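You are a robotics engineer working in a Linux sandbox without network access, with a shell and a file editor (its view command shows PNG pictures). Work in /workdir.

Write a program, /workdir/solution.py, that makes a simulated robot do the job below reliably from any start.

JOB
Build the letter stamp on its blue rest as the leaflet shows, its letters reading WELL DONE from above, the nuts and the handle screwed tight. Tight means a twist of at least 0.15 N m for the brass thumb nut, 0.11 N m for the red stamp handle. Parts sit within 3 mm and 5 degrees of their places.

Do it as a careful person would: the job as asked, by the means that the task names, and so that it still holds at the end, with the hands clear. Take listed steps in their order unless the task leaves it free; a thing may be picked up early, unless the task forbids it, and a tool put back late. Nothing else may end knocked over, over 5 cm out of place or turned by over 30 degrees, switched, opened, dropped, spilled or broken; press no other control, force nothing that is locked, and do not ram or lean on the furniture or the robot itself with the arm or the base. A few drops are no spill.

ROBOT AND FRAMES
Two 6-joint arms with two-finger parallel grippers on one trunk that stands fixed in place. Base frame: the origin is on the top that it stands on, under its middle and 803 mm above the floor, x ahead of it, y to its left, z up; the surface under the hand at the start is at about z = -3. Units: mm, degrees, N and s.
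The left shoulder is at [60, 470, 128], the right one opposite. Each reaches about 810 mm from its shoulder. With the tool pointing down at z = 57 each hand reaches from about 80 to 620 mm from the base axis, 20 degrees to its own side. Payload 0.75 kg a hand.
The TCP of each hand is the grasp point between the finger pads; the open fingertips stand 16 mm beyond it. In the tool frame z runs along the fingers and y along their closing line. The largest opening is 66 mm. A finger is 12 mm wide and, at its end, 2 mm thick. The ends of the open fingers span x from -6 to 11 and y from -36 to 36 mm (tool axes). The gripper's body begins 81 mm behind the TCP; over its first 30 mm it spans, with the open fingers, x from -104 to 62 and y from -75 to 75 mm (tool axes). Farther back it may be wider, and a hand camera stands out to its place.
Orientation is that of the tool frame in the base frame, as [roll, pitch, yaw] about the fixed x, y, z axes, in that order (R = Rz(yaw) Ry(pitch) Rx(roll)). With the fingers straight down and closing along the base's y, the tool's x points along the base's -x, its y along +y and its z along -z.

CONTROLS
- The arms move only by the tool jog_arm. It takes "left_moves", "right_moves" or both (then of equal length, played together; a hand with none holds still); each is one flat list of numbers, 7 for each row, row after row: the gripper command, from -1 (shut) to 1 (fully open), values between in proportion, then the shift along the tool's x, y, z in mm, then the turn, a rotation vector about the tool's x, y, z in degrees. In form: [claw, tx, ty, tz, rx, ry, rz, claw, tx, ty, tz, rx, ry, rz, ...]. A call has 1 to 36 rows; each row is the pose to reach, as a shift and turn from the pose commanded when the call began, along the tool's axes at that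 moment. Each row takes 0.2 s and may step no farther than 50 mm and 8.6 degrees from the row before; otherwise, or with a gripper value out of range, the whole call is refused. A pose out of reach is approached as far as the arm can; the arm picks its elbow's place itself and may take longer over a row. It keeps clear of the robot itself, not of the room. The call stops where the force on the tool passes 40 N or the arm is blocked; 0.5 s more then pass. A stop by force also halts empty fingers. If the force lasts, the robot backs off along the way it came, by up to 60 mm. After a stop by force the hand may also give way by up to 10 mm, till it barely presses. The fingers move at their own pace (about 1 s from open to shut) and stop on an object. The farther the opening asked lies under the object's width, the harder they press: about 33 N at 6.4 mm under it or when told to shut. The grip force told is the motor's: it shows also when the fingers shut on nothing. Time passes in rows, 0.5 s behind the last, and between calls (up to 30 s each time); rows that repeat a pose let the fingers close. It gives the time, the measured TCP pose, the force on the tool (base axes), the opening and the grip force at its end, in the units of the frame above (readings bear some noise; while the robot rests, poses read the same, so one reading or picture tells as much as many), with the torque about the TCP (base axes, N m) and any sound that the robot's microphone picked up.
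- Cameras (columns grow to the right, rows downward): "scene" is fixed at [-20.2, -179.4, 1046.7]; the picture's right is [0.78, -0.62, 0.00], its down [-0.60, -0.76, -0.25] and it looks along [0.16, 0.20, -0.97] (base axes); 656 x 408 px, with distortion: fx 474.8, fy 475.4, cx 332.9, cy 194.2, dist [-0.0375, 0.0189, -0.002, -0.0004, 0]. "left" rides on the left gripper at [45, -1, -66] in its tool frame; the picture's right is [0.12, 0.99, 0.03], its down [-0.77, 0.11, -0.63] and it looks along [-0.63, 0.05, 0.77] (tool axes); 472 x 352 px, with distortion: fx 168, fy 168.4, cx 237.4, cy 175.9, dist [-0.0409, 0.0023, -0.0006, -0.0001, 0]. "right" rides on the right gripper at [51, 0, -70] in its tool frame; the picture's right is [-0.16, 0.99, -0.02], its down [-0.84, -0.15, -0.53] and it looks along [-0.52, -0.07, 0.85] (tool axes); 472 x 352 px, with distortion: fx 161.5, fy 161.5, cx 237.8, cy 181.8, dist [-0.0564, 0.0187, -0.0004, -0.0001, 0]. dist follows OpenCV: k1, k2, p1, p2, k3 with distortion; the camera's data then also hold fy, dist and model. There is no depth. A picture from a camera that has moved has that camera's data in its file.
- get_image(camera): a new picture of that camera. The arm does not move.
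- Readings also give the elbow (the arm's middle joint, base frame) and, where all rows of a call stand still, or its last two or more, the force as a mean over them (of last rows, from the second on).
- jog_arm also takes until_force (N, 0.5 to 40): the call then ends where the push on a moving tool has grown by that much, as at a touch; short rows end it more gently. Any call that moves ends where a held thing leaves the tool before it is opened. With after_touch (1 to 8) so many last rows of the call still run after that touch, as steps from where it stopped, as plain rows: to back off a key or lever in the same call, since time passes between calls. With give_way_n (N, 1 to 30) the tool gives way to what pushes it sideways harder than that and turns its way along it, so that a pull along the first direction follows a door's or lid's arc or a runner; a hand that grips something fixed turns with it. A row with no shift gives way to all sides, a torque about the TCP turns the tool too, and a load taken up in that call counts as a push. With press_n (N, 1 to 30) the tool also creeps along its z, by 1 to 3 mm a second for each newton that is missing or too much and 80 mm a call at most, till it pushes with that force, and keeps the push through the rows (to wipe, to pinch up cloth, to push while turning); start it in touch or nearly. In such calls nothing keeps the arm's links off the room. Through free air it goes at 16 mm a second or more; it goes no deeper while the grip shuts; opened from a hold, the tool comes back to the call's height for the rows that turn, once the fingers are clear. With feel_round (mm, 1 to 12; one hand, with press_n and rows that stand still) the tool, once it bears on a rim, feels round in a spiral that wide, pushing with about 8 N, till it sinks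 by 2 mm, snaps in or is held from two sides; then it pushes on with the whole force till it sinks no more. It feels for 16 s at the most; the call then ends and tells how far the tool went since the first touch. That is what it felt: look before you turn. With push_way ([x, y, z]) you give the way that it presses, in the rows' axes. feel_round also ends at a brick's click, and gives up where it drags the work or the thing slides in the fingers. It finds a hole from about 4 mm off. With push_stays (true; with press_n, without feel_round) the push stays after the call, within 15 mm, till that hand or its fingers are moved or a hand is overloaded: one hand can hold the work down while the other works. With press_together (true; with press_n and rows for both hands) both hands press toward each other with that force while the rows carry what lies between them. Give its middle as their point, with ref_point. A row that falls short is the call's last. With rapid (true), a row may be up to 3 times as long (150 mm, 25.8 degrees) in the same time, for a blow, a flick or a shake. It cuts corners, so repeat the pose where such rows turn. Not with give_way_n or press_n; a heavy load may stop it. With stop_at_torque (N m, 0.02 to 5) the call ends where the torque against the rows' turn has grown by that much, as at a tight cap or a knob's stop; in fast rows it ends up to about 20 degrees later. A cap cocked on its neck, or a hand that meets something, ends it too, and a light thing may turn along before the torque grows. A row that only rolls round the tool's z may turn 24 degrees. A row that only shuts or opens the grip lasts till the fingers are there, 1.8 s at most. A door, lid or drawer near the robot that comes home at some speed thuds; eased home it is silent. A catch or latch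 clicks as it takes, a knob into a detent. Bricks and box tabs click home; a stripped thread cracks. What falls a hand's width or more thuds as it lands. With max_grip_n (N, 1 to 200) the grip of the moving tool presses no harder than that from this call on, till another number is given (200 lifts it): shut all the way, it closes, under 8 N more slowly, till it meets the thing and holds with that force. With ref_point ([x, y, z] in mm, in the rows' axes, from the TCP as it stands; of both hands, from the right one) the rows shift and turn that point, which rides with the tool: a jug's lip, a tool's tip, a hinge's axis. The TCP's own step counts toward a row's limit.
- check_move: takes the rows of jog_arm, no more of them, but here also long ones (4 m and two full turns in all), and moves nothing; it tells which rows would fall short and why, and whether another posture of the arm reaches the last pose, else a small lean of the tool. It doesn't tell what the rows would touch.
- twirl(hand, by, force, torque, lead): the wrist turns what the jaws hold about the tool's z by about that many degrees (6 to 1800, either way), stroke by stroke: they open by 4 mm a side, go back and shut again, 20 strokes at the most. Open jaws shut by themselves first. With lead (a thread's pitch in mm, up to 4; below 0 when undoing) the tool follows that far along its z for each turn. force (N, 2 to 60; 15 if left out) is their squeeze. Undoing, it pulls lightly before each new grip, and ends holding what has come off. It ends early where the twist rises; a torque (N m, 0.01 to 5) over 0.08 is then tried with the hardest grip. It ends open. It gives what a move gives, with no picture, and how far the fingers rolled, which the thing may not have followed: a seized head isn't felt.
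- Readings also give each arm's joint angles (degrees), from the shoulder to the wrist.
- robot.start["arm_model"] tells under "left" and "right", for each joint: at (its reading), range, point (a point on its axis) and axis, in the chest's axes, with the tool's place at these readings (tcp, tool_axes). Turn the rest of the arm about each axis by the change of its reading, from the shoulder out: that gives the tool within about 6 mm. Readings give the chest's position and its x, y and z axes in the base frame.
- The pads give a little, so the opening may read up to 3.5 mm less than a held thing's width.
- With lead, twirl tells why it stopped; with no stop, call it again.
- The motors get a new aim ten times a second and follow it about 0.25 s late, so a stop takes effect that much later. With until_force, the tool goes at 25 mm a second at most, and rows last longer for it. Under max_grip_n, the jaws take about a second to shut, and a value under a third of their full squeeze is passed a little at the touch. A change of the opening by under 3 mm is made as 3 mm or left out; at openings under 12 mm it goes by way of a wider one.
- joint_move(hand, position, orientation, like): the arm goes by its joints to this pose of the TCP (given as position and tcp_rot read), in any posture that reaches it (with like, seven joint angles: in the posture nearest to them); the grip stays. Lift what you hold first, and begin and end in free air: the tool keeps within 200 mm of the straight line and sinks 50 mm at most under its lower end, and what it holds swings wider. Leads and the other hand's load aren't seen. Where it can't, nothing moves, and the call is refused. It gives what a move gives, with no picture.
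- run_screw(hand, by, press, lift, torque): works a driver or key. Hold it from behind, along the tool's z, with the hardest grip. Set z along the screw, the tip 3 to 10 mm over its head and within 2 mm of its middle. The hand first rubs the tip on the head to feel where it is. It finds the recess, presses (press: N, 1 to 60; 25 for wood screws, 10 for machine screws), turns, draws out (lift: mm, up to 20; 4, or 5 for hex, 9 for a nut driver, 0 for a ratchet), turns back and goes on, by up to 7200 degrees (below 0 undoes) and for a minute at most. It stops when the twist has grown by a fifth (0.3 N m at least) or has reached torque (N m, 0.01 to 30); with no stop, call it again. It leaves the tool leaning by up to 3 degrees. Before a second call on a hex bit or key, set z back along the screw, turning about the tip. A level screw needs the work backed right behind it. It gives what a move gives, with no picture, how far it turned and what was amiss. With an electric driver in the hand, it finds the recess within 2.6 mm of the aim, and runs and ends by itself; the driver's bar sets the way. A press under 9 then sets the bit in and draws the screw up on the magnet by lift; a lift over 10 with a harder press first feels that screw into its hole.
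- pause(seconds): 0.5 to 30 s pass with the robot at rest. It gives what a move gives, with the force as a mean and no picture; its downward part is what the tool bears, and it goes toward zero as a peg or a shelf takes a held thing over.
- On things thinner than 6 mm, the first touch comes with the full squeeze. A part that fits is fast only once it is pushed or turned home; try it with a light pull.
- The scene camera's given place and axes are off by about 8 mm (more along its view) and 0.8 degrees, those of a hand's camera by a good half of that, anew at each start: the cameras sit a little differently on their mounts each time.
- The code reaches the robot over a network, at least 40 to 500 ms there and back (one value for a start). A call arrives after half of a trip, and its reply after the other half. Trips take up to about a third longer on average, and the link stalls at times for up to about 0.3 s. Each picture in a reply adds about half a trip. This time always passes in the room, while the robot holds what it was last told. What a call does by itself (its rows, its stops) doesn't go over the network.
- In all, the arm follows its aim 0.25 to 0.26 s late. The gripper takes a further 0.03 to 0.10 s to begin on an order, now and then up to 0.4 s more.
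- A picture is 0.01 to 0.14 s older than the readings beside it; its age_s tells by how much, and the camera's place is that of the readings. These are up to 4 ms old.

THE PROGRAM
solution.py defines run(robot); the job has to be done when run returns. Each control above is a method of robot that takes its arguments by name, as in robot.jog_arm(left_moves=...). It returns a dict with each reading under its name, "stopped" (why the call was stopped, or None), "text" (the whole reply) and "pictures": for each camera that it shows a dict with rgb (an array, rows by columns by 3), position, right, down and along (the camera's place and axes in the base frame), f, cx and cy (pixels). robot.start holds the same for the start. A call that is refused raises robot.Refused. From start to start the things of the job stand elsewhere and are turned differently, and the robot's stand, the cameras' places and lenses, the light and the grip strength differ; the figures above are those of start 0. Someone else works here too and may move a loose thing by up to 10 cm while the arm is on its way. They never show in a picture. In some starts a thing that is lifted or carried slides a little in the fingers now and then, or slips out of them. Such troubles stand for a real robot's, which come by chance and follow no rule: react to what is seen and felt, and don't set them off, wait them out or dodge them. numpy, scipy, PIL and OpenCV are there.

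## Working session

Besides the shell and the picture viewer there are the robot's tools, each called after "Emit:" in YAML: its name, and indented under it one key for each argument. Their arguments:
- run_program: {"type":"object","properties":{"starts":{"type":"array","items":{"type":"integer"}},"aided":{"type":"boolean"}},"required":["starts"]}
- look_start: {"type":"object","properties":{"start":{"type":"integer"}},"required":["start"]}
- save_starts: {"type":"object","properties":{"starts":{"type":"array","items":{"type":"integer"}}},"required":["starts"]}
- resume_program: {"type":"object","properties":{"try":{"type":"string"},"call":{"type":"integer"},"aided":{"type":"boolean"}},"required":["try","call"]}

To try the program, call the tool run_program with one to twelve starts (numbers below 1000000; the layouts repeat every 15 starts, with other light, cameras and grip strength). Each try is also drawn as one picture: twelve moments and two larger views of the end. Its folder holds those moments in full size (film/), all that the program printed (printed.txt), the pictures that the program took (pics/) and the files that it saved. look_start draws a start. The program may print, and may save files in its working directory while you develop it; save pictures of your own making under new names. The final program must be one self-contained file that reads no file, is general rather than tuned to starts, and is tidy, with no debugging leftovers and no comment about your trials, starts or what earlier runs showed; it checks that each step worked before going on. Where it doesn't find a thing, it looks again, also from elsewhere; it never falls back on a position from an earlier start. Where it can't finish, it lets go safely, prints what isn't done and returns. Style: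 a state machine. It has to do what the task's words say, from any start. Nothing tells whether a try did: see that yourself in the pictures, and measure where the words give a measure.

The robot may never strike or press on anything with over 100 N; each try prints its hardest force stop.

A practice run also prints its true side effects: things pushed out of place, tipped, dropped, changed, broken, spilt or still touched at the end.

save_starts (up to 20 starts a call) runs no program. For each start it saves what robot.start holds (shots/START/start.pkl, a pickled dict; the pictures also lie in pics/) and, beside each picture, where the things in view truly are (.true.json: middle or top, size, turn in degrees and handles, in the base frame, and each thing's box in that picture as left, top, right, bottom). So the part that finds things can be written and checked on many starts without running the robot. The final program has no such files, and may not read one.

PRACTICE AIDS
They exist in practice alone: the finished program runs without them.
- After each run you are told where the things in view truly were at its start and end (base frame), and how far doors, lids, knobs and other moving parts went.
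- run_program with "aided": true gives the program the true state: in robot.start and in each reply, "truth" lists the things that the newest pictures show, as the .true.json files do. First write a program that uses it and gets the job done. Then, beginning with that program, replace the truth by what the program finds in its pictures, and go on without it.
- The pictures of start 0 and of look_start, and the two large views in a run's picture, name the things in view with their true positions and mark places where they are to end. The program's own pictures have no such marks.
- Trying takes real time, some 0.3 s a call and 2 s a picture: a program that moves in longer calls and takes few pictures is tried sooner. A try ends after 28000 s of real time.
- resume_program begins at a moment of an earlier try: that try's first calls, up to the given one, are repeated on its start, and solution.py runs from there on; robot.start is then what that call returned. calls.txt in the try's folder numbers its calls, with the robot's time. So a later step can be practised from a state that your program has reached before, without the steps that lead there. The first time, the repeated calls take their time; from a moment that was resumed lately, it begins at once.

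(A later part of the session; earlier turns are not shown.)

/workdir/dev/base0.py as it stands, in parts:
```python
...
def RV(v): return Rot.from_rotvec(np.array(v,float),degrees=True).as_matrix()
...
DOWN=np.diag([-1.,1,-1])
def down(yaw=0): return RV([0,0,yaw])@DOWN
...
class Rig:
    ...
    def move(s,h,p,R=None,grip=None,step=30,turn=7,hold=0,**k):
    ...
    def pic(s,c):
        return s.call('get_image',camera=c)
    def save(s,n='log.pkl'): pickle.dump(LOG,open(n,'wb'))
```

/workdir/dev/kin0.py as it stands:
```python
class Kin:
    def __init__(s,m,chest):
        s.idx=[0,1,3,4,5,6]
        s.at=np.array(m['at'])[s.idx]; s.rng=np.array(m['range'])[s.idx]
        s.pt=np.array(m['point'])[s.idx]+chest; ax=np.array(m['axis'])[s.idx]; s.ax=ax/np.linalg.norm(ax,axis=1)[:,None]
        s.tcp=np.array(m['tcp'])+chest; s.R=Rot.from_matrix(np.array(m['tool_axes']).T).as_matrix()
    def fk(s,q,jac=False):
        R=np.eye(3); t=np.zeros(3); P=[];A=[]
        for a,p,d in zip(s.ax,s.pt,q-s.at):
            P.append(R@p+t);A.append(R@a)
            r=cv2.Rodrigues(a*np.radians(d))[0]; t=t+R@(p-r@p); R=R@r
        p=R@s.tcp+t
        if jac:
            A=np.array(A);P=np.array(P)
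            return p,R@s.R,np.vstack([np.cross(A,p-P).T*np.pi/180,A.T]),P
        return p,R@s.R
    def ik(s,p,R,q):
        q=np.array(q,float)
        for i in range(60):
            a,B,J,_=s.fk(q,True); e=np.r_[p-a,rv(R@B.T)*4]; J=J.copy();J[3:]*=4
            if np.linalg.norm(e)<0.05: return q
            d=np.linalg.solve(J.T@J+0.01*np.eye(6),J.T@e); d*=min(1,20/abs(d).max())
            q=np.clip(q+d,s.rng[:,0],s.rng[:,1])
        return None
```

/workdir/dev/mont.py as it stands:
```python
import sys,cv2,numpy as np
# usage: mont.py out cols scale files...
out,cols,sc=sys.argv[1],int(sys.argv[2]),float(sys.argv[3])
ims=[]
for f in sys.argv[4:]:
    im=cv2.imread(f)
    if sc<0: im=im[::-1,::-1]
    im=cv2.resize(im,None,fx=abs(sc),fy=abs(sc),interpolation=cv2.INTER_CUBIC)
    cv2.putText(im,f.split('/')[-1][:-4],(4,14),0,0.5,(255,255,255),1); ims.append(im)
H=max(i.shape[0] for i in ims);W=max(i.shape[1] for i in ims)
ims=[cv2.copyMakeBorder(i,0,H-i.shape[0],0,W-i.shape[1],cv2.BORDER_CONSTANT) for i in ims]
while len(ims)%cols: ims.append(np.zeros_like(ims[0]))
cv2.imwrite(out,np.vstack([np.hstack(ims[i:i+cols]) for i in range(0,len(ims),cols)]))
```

```bash
cd /workdir; cat dev/base0.py dev/kin0.py > solution.py; cat >> solution.py <<'E'
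def run(robot):
    g=Rig(robot)
    np.set_printoptions(suppress=True,precision=2)
    K={h:Kin(robot.start['arm_model'][h],np.array([0,0,128.])) for h in('left','right')}
    def ok(h,p,R):
        q=K[h].ik(np.array(p,float),R,np.array(g.last[h+'_joint angles'])[K[h].idx]); return q is not None and q[2]>20
    def go(h,p,R,pic=True):
        if not ok(h,p,R): print('skip',h,p); return
        g.move(h,p,R,hold=1)
        if pic: g.pic(h)
    try:
        yaw=-6
        Rz=RV([0,0,yaw])
        g.move('right',[290,-200,200])
        g.move('left',[250,330,250])
        n=Rz@np.array([-np.cos(np.radians(30)),0,np.sin(np.radians(30))])
        up=Rz@np.array([np.sin(np.radians(30)),0,np.cos(np.radians(30))])
        side=Rz@np.array([0,1.,0])
        bottom=np.array([549,-12,0])-Rz@np.array([93,0,0])
        for h,sg in(('right',-1),('left',1)):
            R=RV([0,0,-6-sg*15])@RV([0,-52,0])@DOWN
            go(h,[400,sg*200,200],R)
            for u in (250,165,85):
                for sd in ((135,30) if u!=165 else (30,135)):
                    go(h,bottom+up*u+side*sd*sg+n*50,R)
            go(h,[300,sg*250,150],down(0),False)
        go('right',[230,-40,90],down(0))
        go('right',[206,-20,90],down(70))
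        go('right',[170,-250,110],down(0))
        go('right',[100,-250,100],down(0))
        go('right',[40,-260,100],down(0))
        go('right',[72,-240,100],down(90))
        go('right',[60,-250,100],down(175))
        go('right',[140,-250,90],down(175))
        go('right',[220,-250,70],down(175))
        go('left',[130,200,100],down(0))
        g.pic('scene')
    finally:
        g.save()
E
```

```text
(no output)
```

Emit:
run_program:
  starts: [0]
  aided: true

```text
start 0: the program ran to its end; ended at 62 s after 53 calls; force stops 0; side effects: none; picture: runs/004_start0/film.png
truly, at the start (base frame, mm): blue stamp rest middle [206.0, -38.0, 8.0], turned -110.0 degrees; white letter frame middle [72.0, -256.0, 33.0], turned 94.0 degrees; red letter block middle [139.0, 132.0, 18.0], turned 102.0 degrees; yellow letter block middle [78.0, 195.0, 18.0], turned 102.0 degrees; green letter block middle [124.0, 205.0, 18.0], turned 102.0 degrees; green letter block middle [116.0, 242.0, 18.0], turned 108.0 degrees; blue letter block middle [131.0, 168.0, 18.0], turned -75.0 degrees; orange letter block middle [93.0, 122.0, 18.0], turned 18.0 degrees; purple letter block middle [108.0, 279.0, 18.0], turned -168.0 degrees; yellow letter block middle [62.0, 269.0, 18.0], turned 102.0 degrees; brown back plate middle [150.0, -249.0, 22.0], turned 94.0 degrees; brass thumb nut middle [17.0, -215.0, 11.0], turned -69.0 degrees; brass thumb nut middle [17.0, -316.0, 11.0], turned 168.0 degrees; red stamp handle middle [16.0, -272.0, 26.0], turned 123.0 degrees; letter stamp leaflet middle [549.0, -12.0, 126.0], turned -96.0 degrees; blank white sheet middle [296.0, 299.0, -2.0], its own corners [[213.0, 397.0, 0.0], [231.0, 188.0, 1.0],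 [379.0, 200.0, -2.0], [361.0, 410.0, -2.0]], 100% lying open
truly, at the end (base frame, mm): blue stamp rest middle [206.0, -38.0, 8.0], turned -110.0 degrees; white letter frame middle [72.0, -256.0, 33.0], turned 94.0 degrees; red letter block middle [139.0, 132.0, 18.0], turned 102.0 degrees; yellow letter block middle [78.0, 195.0, 18.0], turned 102.0 degrees; green letter block middle [124.0, 205.0, 18.0], turned 102.0 degrees; green letter block middle [116.0, 242.0, 18.0], turned 108.0 degrees; blue letter block middle [131.0, 168.0, 18.0], turned -75.0 degrees; orange letter block middle [93.0, 122.0, 18.0], turned 18.0 degrees; purple letter block middle [108.0, 279.0, 18.0], turned -168.0 degrees; yellow letter block middle [62.0, 269.0, 18.0], turned 102.0 degrees; brown back plate middle [150.0, -249.0, 22.0], turned 94.0 degrees; brass thumb nut middle [17.0, -215.0, 11.0], turned -69.0 degrees; brass thumb nut middle [17.0, -316.0, 11.0], turned 168.0 degrees; red stamp handle middle [16.0, -272.0, 26.0], turned 123.0 degrees; pink letter block middle [86.0, 159.0, 18.0], turned -78.0 degrees; letter board middle [101.0, 200.0, 6.0], turned -78.0 degrees
truly, parts that move: red ink pad lid turns from 0 (shut) to 178 (open) degrees: -0 at the start, -0 to -0 on the way, -0 at the end
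551.9 123.4 241.5] err [-0.9  0.6 -2.5] [-0.1  0.5  0. ] F [-3.5, 2.4, -1.5] stop None t 24.6 J [39.9, 18.6, 0.0, 77.2, -24.7, 36.8, 32.4]
left to [540.9  19.  241.5] err [-2.1  0.4 -2.4] [ 0.1  0.5 -0.2] F [-4.6, 6.0, -2.2] stop None t 26.4 J [49.8, 33.8, 0.0, 52.4, -29.2, 49.9, 38.7]
left to [498.6  23.5 167.9] err [  3.    0.7 -15. ] [1.1 1.2 0.4] F [4.2, -5.3, -1.2] stop None t 28.1 J [52.9, 30.2, 0.0, 74.7, -43.0, 37.7, 57.8]
left to [509.6 127.9 167.9] err [  1.7  -2.4 -11.1] [0.6 1.2 0.4] F [4.3, -3.7, -0.2] stop None t 29.9 J [43.4, 17.0, 0.0, 95.3, -43.7, 25.8, 55.5]
left to [469.8 132.1  98.6] err [ 3.4 -0.4  2.8] [-0.3  0.1  0.5] F [-0.1, -1.3, 0.2] stop None t 31.5 J [46.7, 16.7, 0.0, 108.6, -75.0, 20.9, 91.0]
left to [458.8  27.6  98.6] err [-0.5  1.8  1.7] [-0.1  0.3  0.1] F [-2.4, 4.7, -0.2] stop None t 33.3 J [56.7, 28.2, 0.0, 89.6, -61.3, 31.4, 81.5]
left to [300. 250. 150.] err [ 2.4 -1.5 -1.7] [ 0.   0.1 -0.2] F [2.3, -2.2, -0.1] stop None t 36.3 J [42.4, -3.7, 0.0, 109.8, 0.1, 74.0, 42.1]
right to [230. -40.  90.] err [-0.5 -2.5  3. ] [ 0.3 -0.1  0.2] F [-2.8, -4.3, -1.3] stop None t 38.8 J [68.3, 23.0, 0.0, 84.0, 0.1, 72.7, 68.0]
right to [206. -20.  90.] err [ 2.1 -1.9  2.3] [ 0.3 -0.2 -0.2] F [-1.3, -4.7, -1.3] stop None t 42.0 J [71.7, 25.3, 0.0, 80.5, -0.1, 73.9, 1.9]
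right to [ 170. -250.  110.] err [ 1.1  2.8 -0.8] [ 0.7 -0.4  0.3] F [1.9, 3.7, 0.2] stop None t 45.3 J [63.5, -16.3, 0.0, 130.7, 0.0, 64.9, 63.1]
right to [ 100. -250.  100.] err [-0.4  1.5  0.2] [ 0.2 -0.4 -0.1] F [1.3, 2.9, 1.0] stop None t 46.9 J [80.2, -19.9, 0.0, 135.7, -0.4, 64.0, 80.4]
right to [  40. -260.  100.] err [1.  1.9 1.5] [ 0.6 -0.7 -0.1] F [0.2, 2.6, 0.0] stop None t 48.5 J [95.8, -22.7, 0.0, 137.7, -0.7, 64.5, 96.2]
right to [  72. -240.  100.] err [ 0.1 -3.3 -1.6] [ 0.3 -0.5 -0.1] F [-0.7, -1.5, 0.3] stop None t 52.1 J [87.4, -19.4, 0.0, 135.6, -0.6, 63.5, -2.3]
right to [  60. -250.  100.] err [ 1.9  2.1 -0.5] [ 0.5 -0.5 -0.4] F [0.3, 4.1, 0.1] stop None t 55.8 J [90.0, -20.6, 0.0, 136.4, -0.6, 63.7, -84.4]
right to [ 140. -250.   90.] err [-1.2 -5.  -1. ] [ 0.3 -0.1  0. ] F [-0.8, -2.5, -0.4] stop None t 57.4 J [69.9, -17.9, 0.0, 136.4, -0.1, 61.3, -105.0]
right to [ 220. -250.   70.] err [-3.1 -1.5  0.4] [ 0.3  0.1 -0.1] F [-2.2, -2.2, 0.7] stop None t 59.0 J [54.2, -8.1, 0.0, 131.1, 0.3, 56.8, -121.0]
left to [130. 200. 100.] err [ 3.5 -1.5  3. ] [-0.4 -0.3 -0. ] F [0.3, -1.2, 1.4] stop None t 61.5 J [75.0, -9.4, 0.0, 125.3, -0.2, 63.7, 74.9]
```

```bash
cd /workdir; P=runs/004_start0/pics; ls $P/*.png | tr '\n' ' '; F=($(ls $P/*.png | tail -n +4)); python3 dev/mont.py v/a.png 2 -2 ${F[8]} ${F[9]} ${F[2]} ${F[1]};  python3 dev/mont.py v/b.png 2 -2 ${F[11]} ${F[10]} ${F[3]} ${F[4]}; python3 dev/mont.py v/c.png 2 -2 ${F[12]} ${F[13]} ${F[6]} ${F[5]}
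```

```text
runs/004_start0/pics/000_left.png runs/004_start0/pics/000_right.png runs/004_start0/pics/000_scene.png runs/004_start0/pics/005_right.png runs/004_start0/pics/007_right.png runs/004_start0/pics/009_right.png runs/004_start0/pics/012_right.png runs/004_start0/pics/014_right.png runs/004_start0/pics/016_right.png runs/004_start0/pics/019_right.png runs/004_start0/pics/023_left.png runs/004_start0/pics/025_left.png runs/004_start0/pics/027_left.png runs/004_start0/pics/030_left.png runs/004_start0/pics/032_left.png runs/004_start0/pics/034_left.png runs/004_start0/pics/037_left.png runs/004_start0/pics/041_right.png runs/004_start0/pics/043_right.png runs/004_start0/pics/046_right.png runs/004_start0/pics/048_right.png runs/004_start0/pics/050_right.png runs/004_start0/pics/053_right.png runs/004_start0/pics/055_right.png runs/004_start0/pics/058_right.png runs/004_start0/pics/060_right.png runs/004_start0/pics/062_left.png runs/004_start0/pics/063_scene.png 
```

View /workdir/v/a.png

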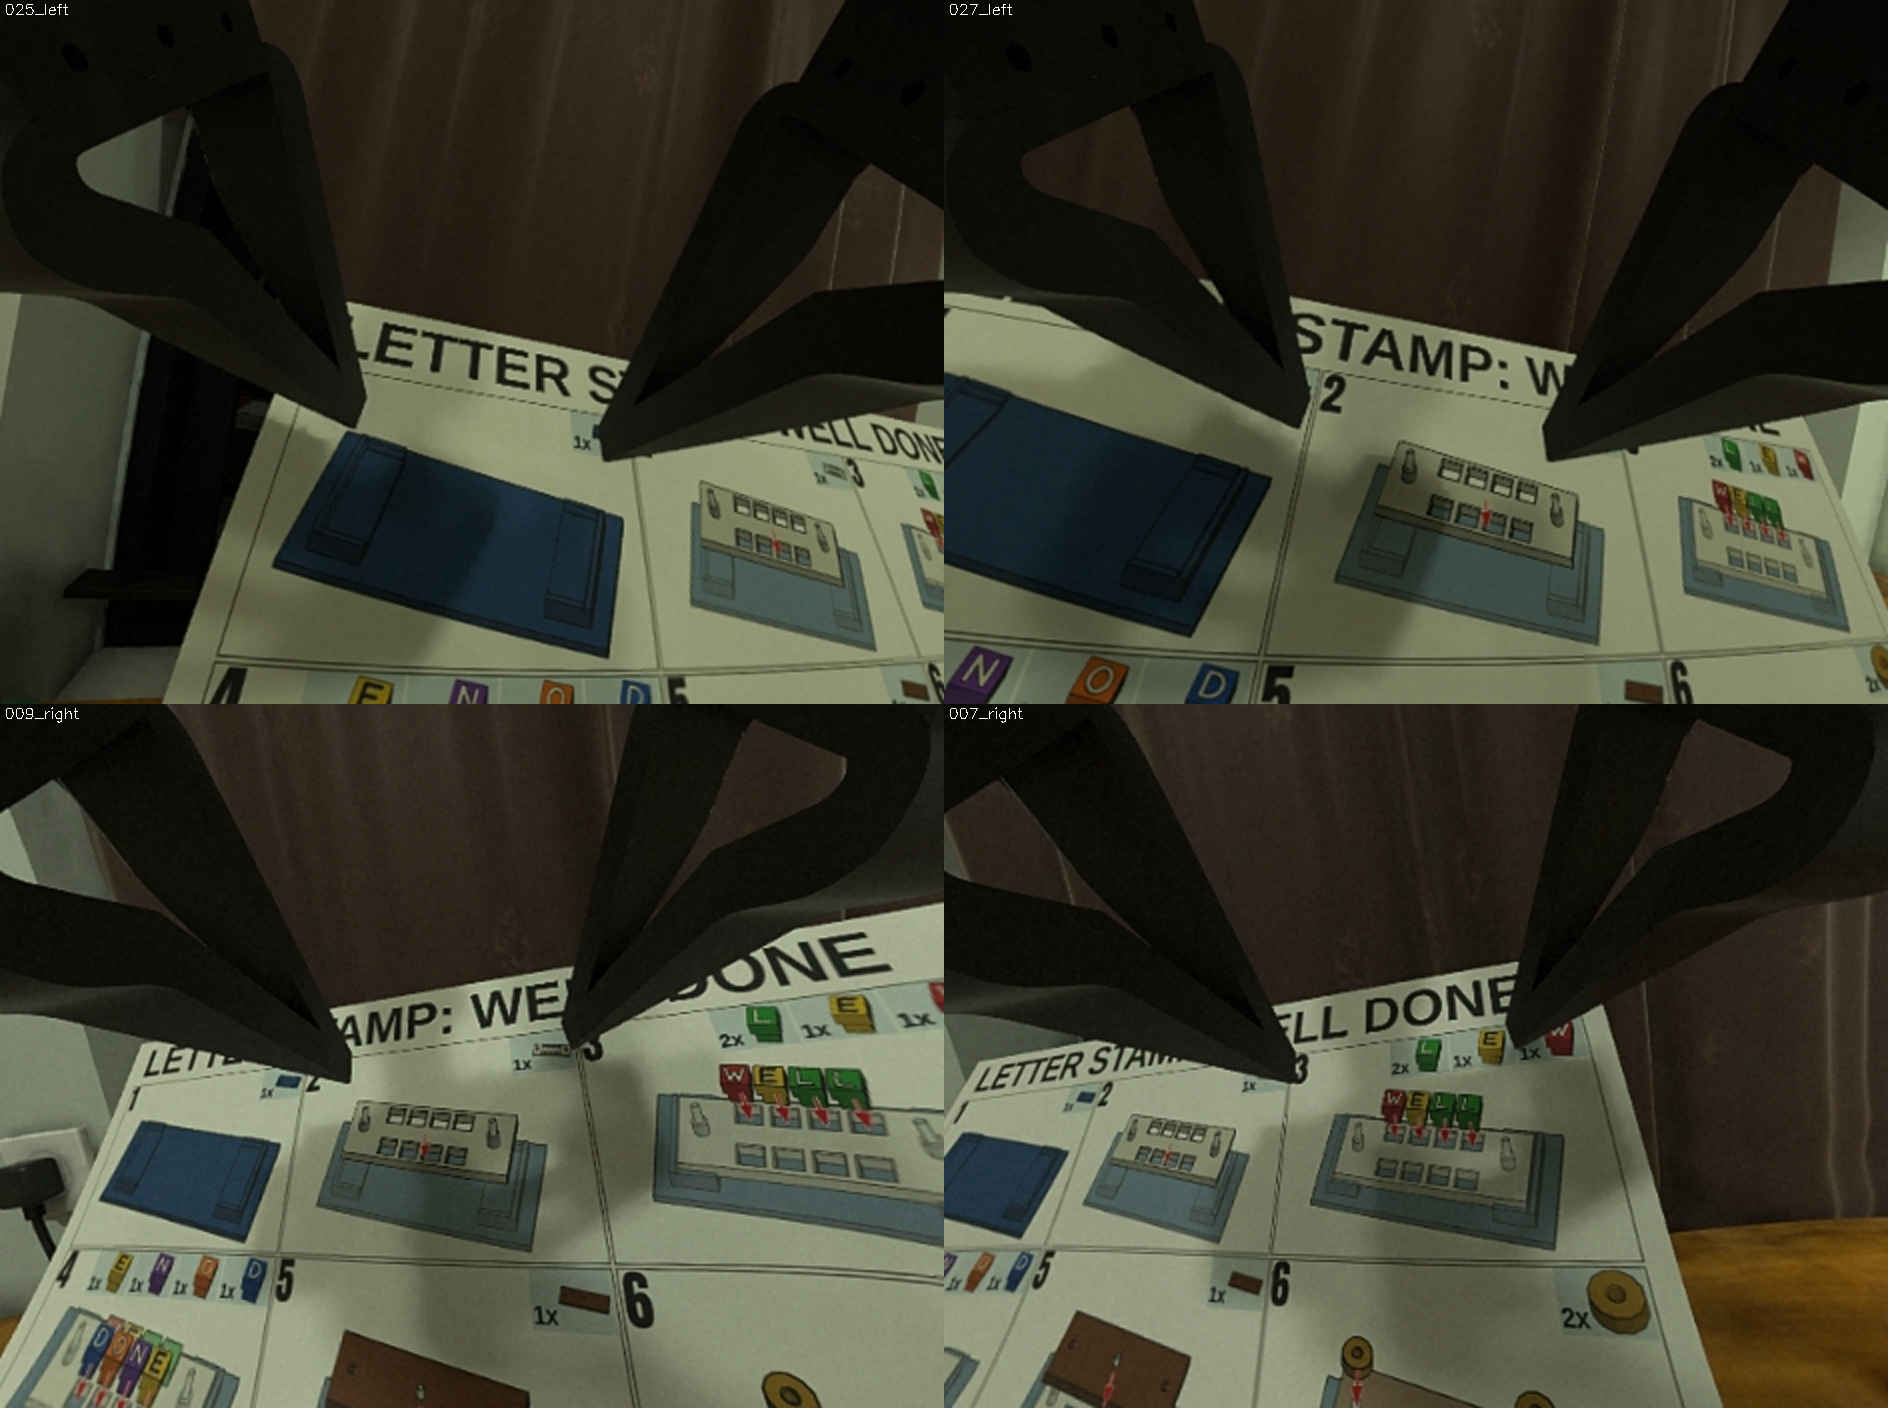

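View /workdir/v/b.png

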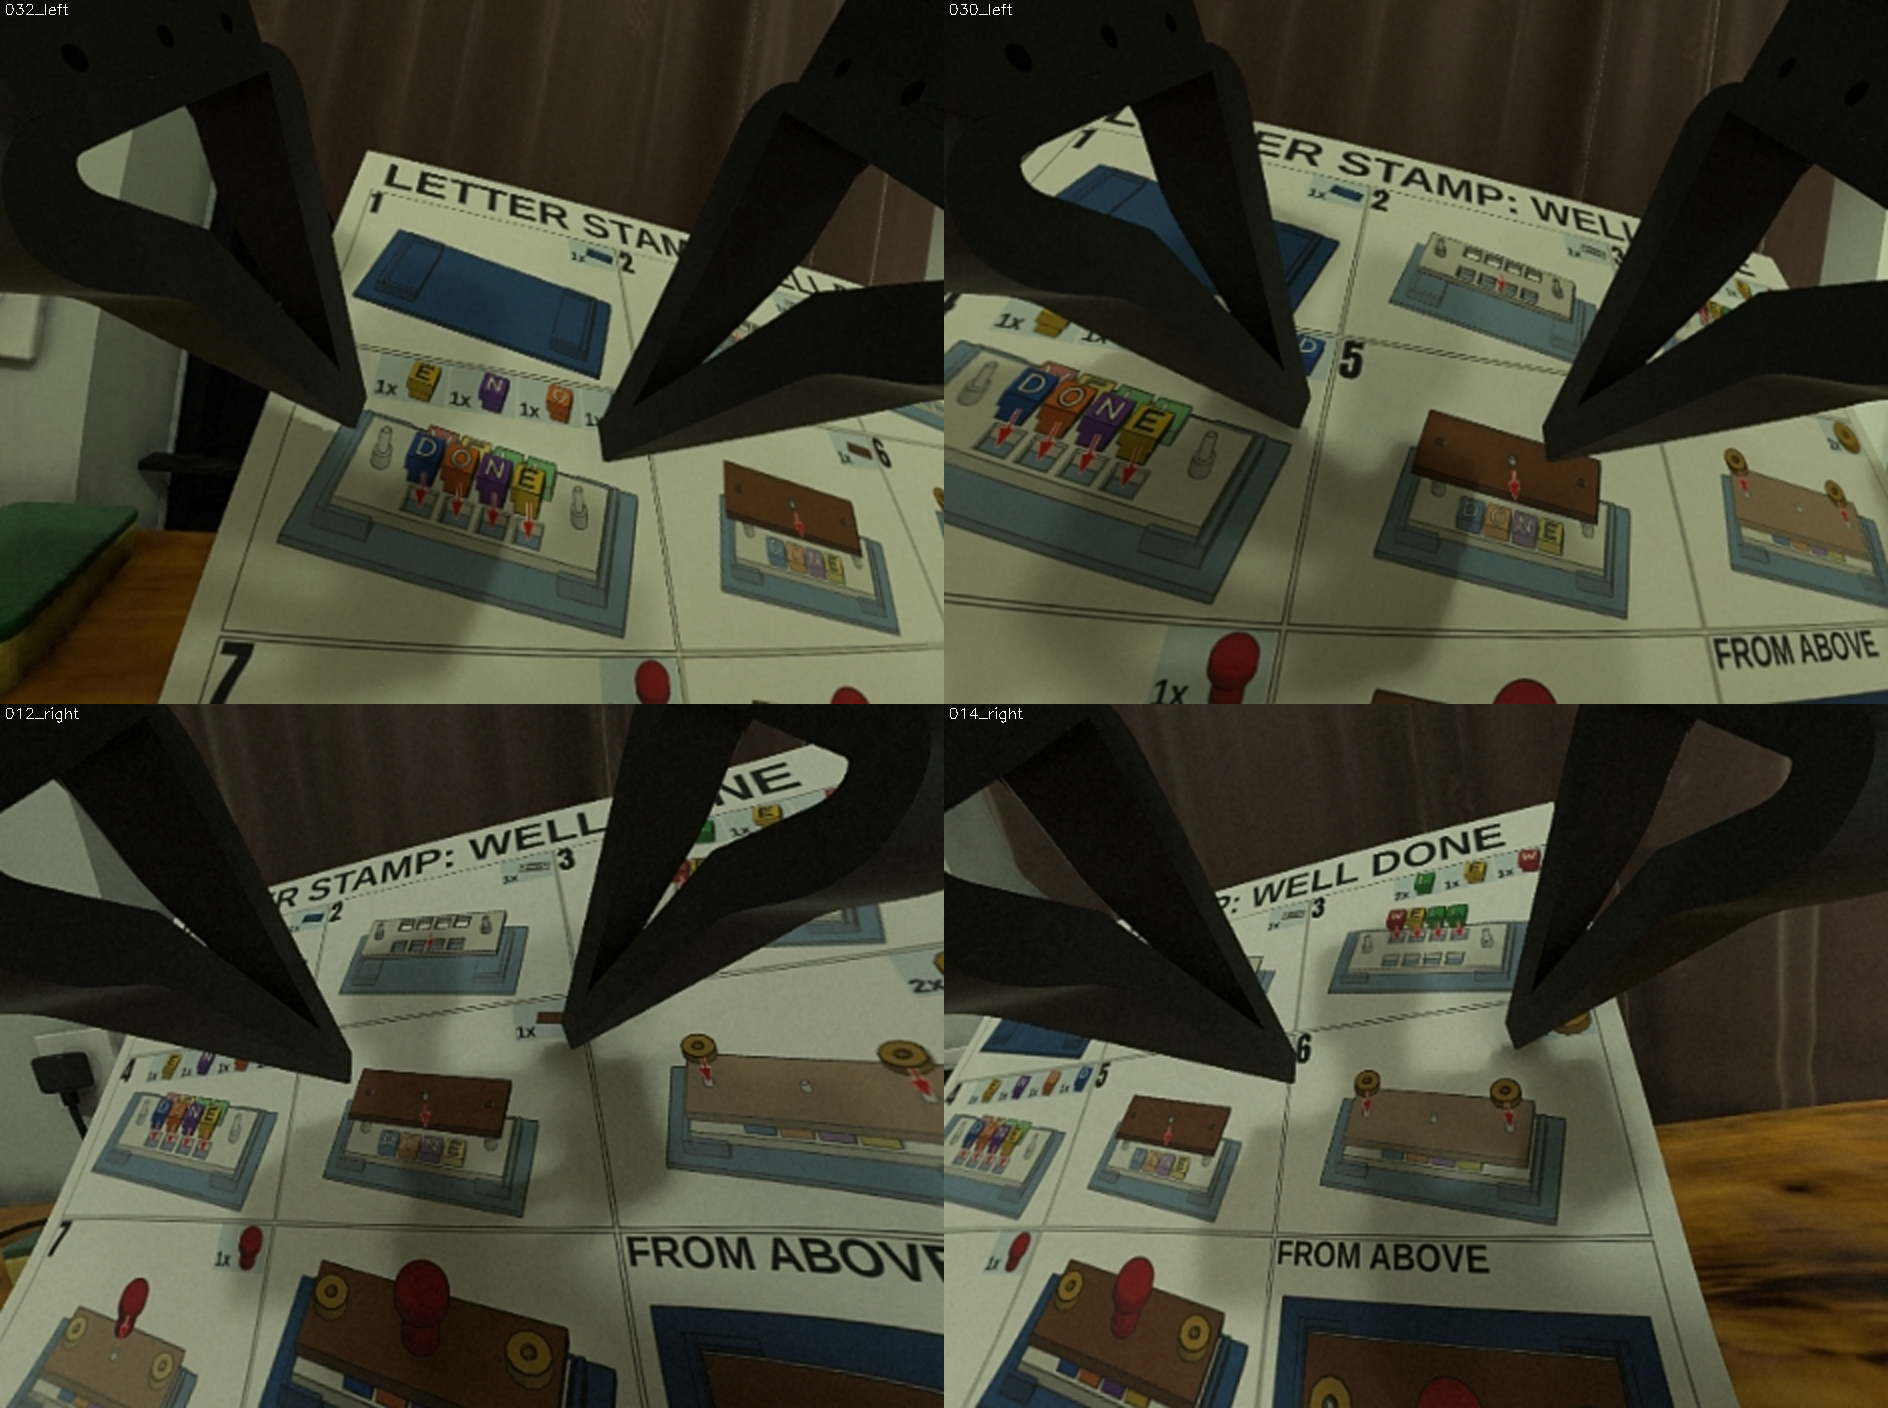

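```bash
cd /workdir; P=runs/004_start0/pics; python3 dev/mont.py v/a.png 2 -2 $P/037_left.png $P/019_right.png $P/041_right.png $P/043_right.png;  python3 dev/mont.py v/b.png 2 2 $P/048_right.png $P/053_right.png $P/055_right.png $P/058_right.png
```

```text
(no output)
```

View /workdir/v/a.png

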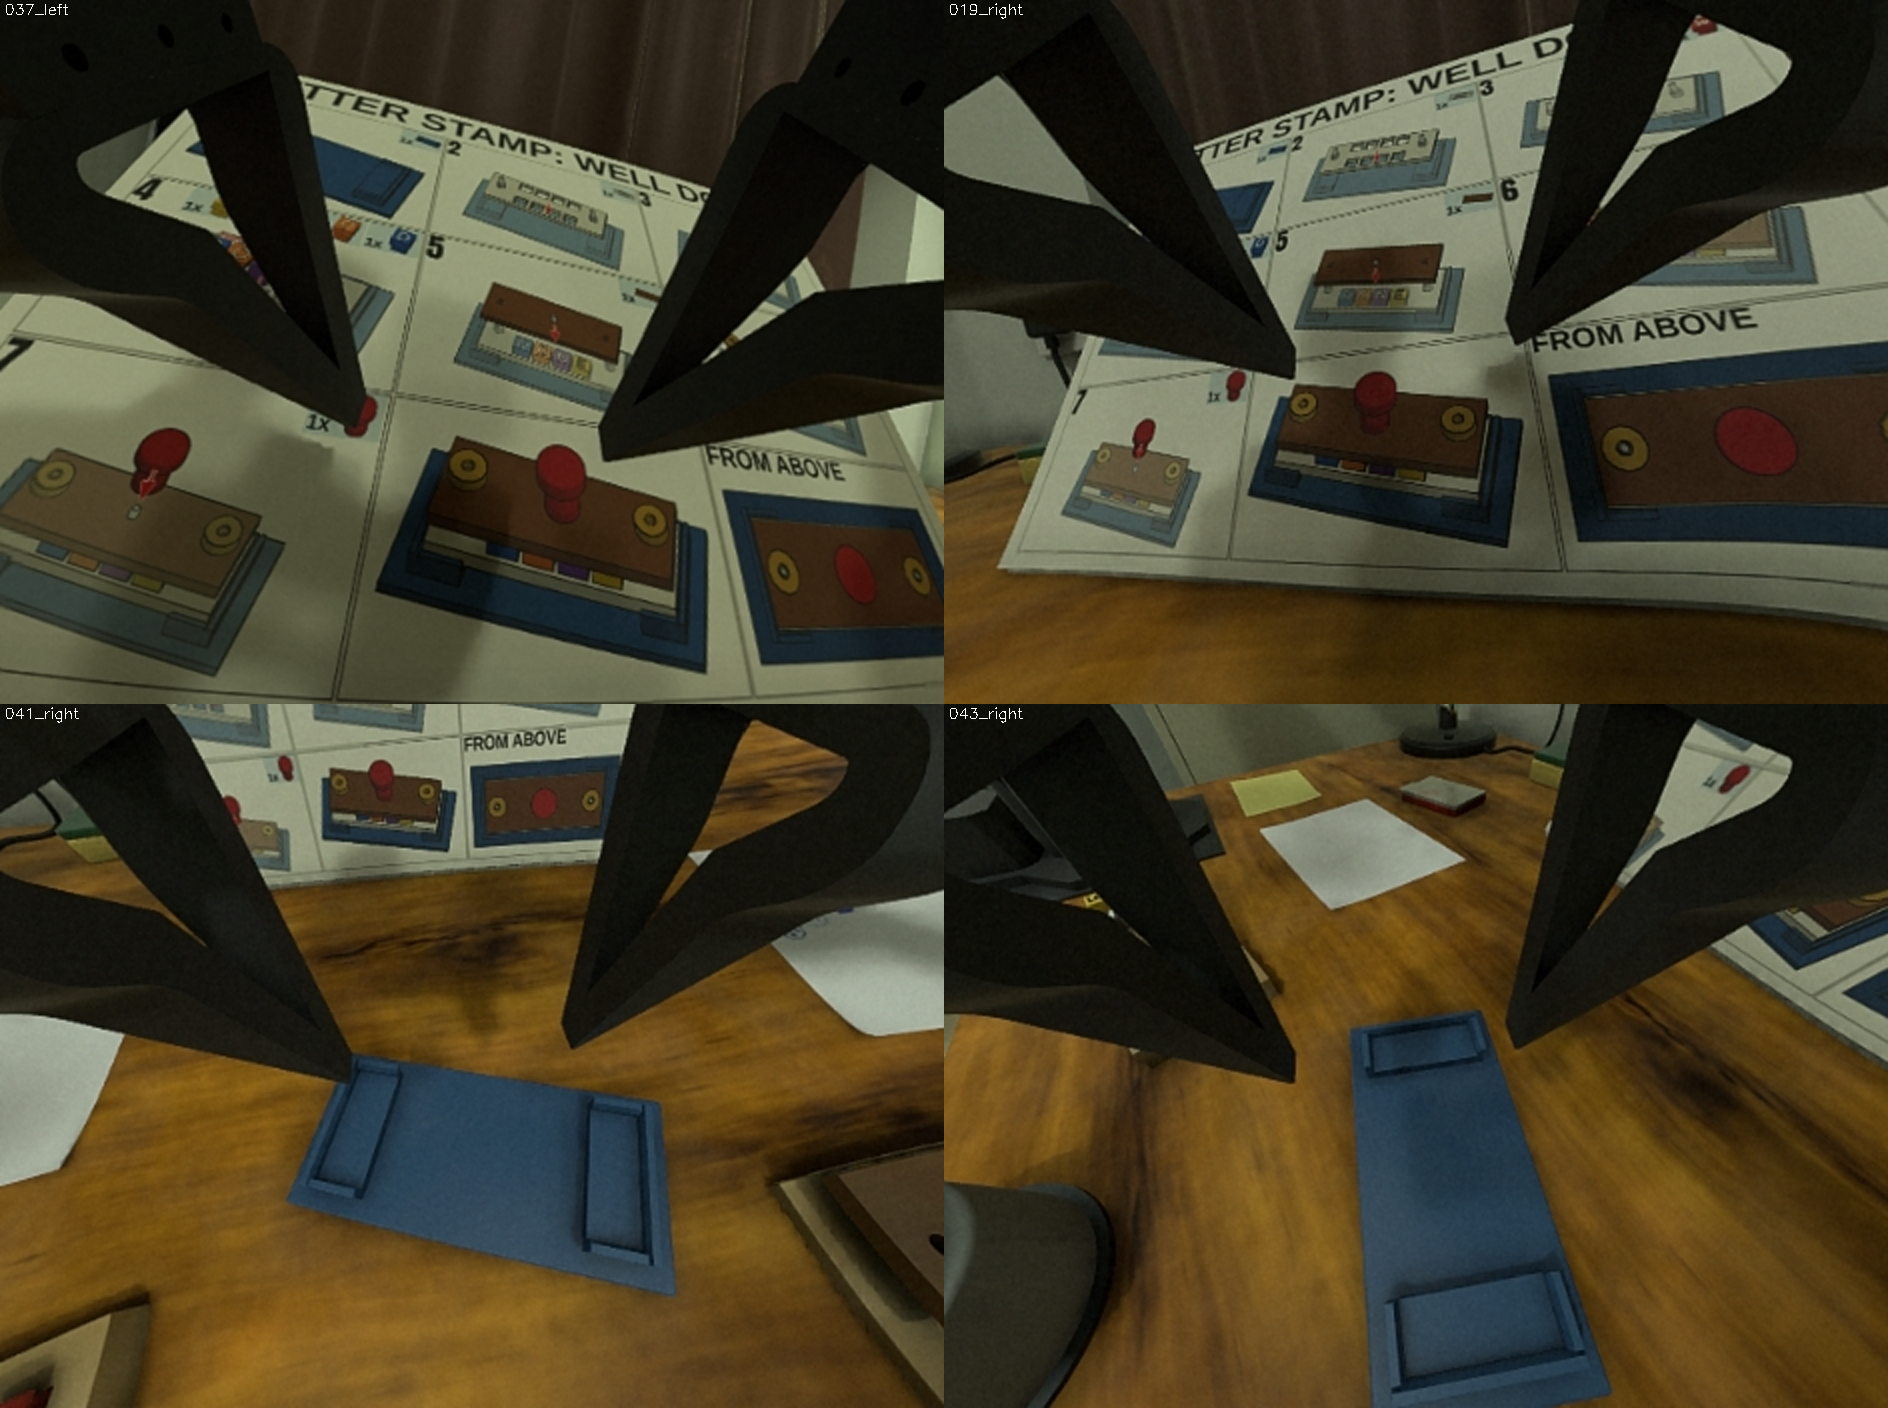

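View /workdir/v/b.png

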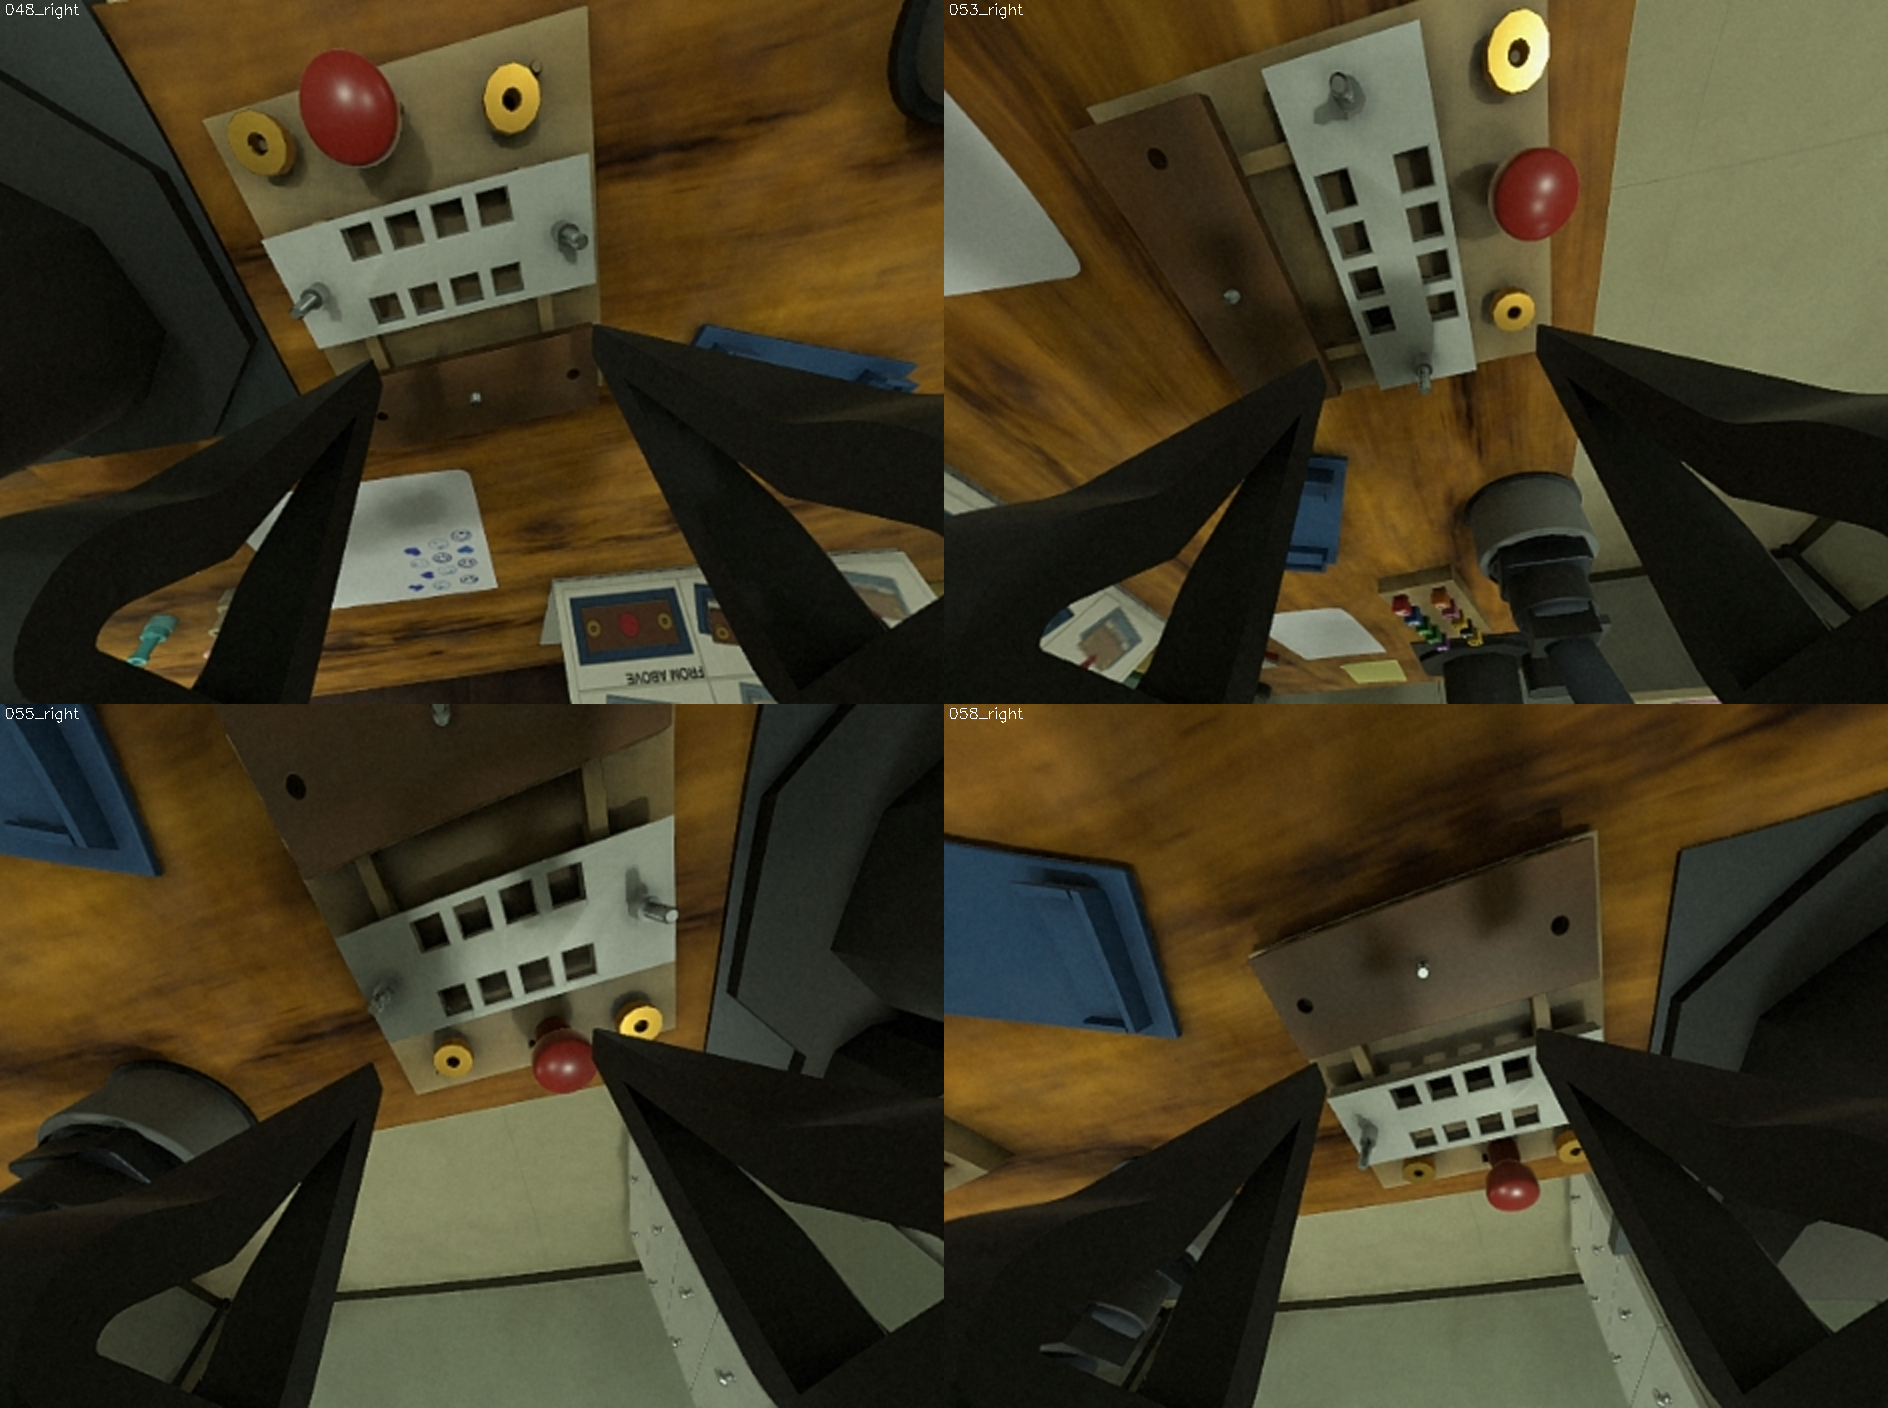

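```bash
cd /workdir; cat dev/base0.py dev/kin0.py > solution.py; cat >> solution.py <<'E'
def run(robot):
    import io,contextlib
    g=Rig(robot)
    np.set_printoptions(suppress=True,precision=2)
    K={h:Kin(robot.start['arm_model'][h],np.array([0,0,128.])) for h in('left','right')}
    def ok(h,p,R):
        q=K[h].ik(np.array(p,float),R,np.array(g.last[h+'_joint angles'])[K[h].idx]); return q is not None and q[2]>20
    def go(h,p,R,pic=True,**k):
        if not ok(h,p,R): print('skip',h,p); return
        with contextlib.redirect_stdout(io.StringIO()): g.move(h,p,R,hold=k.pop('hold',1),**k)
        if pic: g.pic(h)
    def tilt(yaw,t): return RV([0,0,yaw])@RV([0,-t,0])@DOWN
    try:
        go('right',[290,-200,200],down(0),False)
        go('left',[290,300,70],tilt(0,-10))
        for gr in (0.4,-0.2,-0.5,-1): go('left',[290,300,70],tilt(0,-10),grip=gr,hold=4)
        go('right',[310,-330,70],tilt(0,-10))
        for gr in (0.4,-0.2,-0.5,-1): go('right',[310,-330,70],tilt(0,-10),grip=gr,hold=4)
        g.grip={'left':1,'right':1}
        go('right',[250,-55,50],tilt(-20,0))
        go('right',[215,-10,48],tilt(70,0))
        go('right',[195,-70,48],tilt(70,0))
        go('right',[195,-70,52],tilt(70,25))
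        go('right',[215,-85,52],tilt(140,25))
        go('right',[215,-85,100],tilt(140,0),False)
        go('right',[150,-250,100],tilt(94,0),False)
        go('right',[150,-250,58],tilt(94,0))
        go('right',[150,-250,60],tilt(140,25))
        go('right',[130,-250,95],tilt(170,25))
        go('right',[50,-250,95],tilt(170,30))
        go('right',[72,-250,85],tilt(94,0))
        go('right',[30,-240,80],tilt(94,0))
        go('right',[40,-250,80],tilt(20,0))
        go('right',[0,-250,75],tilt(20,25))
        go('right',[-30,-260,60],tilt(20,35))
        go('right',[-30,-260,110],tilt(20,0),False)
        go('right',[110,-256,80],tilt(4,0))
        go('left',[150,210,90],tilt(12,0))
        go('left',[150,210,58],tilt(12,0))
        go('left',[100,200,58],tilt(-78,0))
        go('left',[80,290,55],tilt(-78,25))
        go('left',[100,150,70],tilt(-120,0))
        go('left',[70,200,70],tilt(-168,0))
        go('left',[150,210,55],tilt(-150,35))
        go('left',[150,210,100],tilt(-80,0),False)
        # friction study: small steps back and forth
        for h,c,yw in(('left',[200,-20,70],-110),):
            go(h,[200,100,100],down(yw),False)
            go(h,c,down(yw))
            for ax in range(3):
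                for d in list(range(1,9))+list(range(7,-9,-1))+list(range(-7,1)):
                    go(h,np.array(c)+np.eye(3)[ax]*d,down(yw),d in(8,0,-8),hold=0)
    finally:
        g.save()
E
```

```text
(no output)
```

Emit:
run_program:
  starts: [0]
  aided: true

```text
start 0: the program ran to its end; ended at 169 s after 180 calls; force stops 0; side effects: none; picture: runs/005_start0/film.png
truly, at the start (base frame, mm): blue stamp rest middle [206.0, -38.0, 8.0], turned -110.0 degrees; white letter frame middle [72.0, -256.0, 33.0], turned 94.0 degrees; red letter block middle [139.0, 132.0, 18.0], turned 102.0 degrees; yellow letter block middle [78.0, 195.0, 18.0], turned 102.0 degrees; green letter block middle [124.0, 205.0, 18.0], turned 102.0 degrees; green letter block middle [116.0, 242.0, 18.0], turned 108.0 degrees; blue letter block middle [131.0, 168.0, 18.0], turned -75.0 degrees; orange letter block middle [93.0, 122.0, 18.0], turned 18.0 degrees; purple letter block middle [108.0, 279.0, 18.0], turned -168.0 degrees; yellow letter block middle [62.0, 269.0, 18.0], turned 102.0 degrees; brown back plate middle [150.0, -249.0, 22.0], turned 94.0 degrees; brass thumb nut middle [17.0, -215.0, 11.0], turned -69.0 degrees; brass thumb nut middle [17.0, -316.0, 11.0], turned 168.0 degrees; red stamp handle middle [16.0, -272.0, 26.0], turned 123.0 degrees; letter stamp leaflet middle [549.0, -12.0, 126.0], turned -96.0 degrees; blank white sheet middle [296.0, 299.0, -2.0], its own corners [[213.0, 397.0, 0.0], [231.0, 188.0, 1.0], [379.0, 200.0, -2.0], [361.0, 410.0, -2.0]], 100% lying open
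truly, at the end (base frame, mm): blue stamp rest middle [206.0, -38.0, 8.0], turned -110.0 degrees; white letter frame middle [72.0, -256.0, 33.0], turned 94.0 degrees; red letter block middle [139.0, 132.0, 18.0], turned 102.0 degrees; yellow letter block middle [78.0, 195.0, 18.0], turned 102.0 degrees; green letter block middle [124.0, 205.0, 18.0], turned 102.0 degrees; green letter block middle [116.0, 242.0, 18.0], turned 108.0 degrees; blue letter block middle [131.0, 168.0, 18.0], turned -75.0 degrees; orange letter block middle [93.0, 122.0, 18.0], turned 18.0 degrees; purple letter block middle [108.0, 279.0, 18.0], turned -168.0 degrees; yellow letter block middle [62.0, 269.0, 18.0], turned 102.0 degrees; brown back plate middle [150.0, -249.0, 22.0], turned 94.0 degrees; brass thumb nut middle [17.0, -215.0, 11.0], turned -69.0 degrees; brass thumb nut middle [17.0, -316.0, 11.0], turned 168.0 degrees; red stamp handle middle [16.0, -272.0, 26.0], turned 123.0 degrees; stamp parts board middle [87.0, -254.0, 6.0], turned -86.0 degrees; pink letter block middle [86.0, 159.0, 18.0], turned -78.0 degrees
truly, parts that move: red ink pad lid turns from 0 (shut) to 178 (open) degrees: -0 at the start, -0 to -0 on the way, -0 at the end
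```

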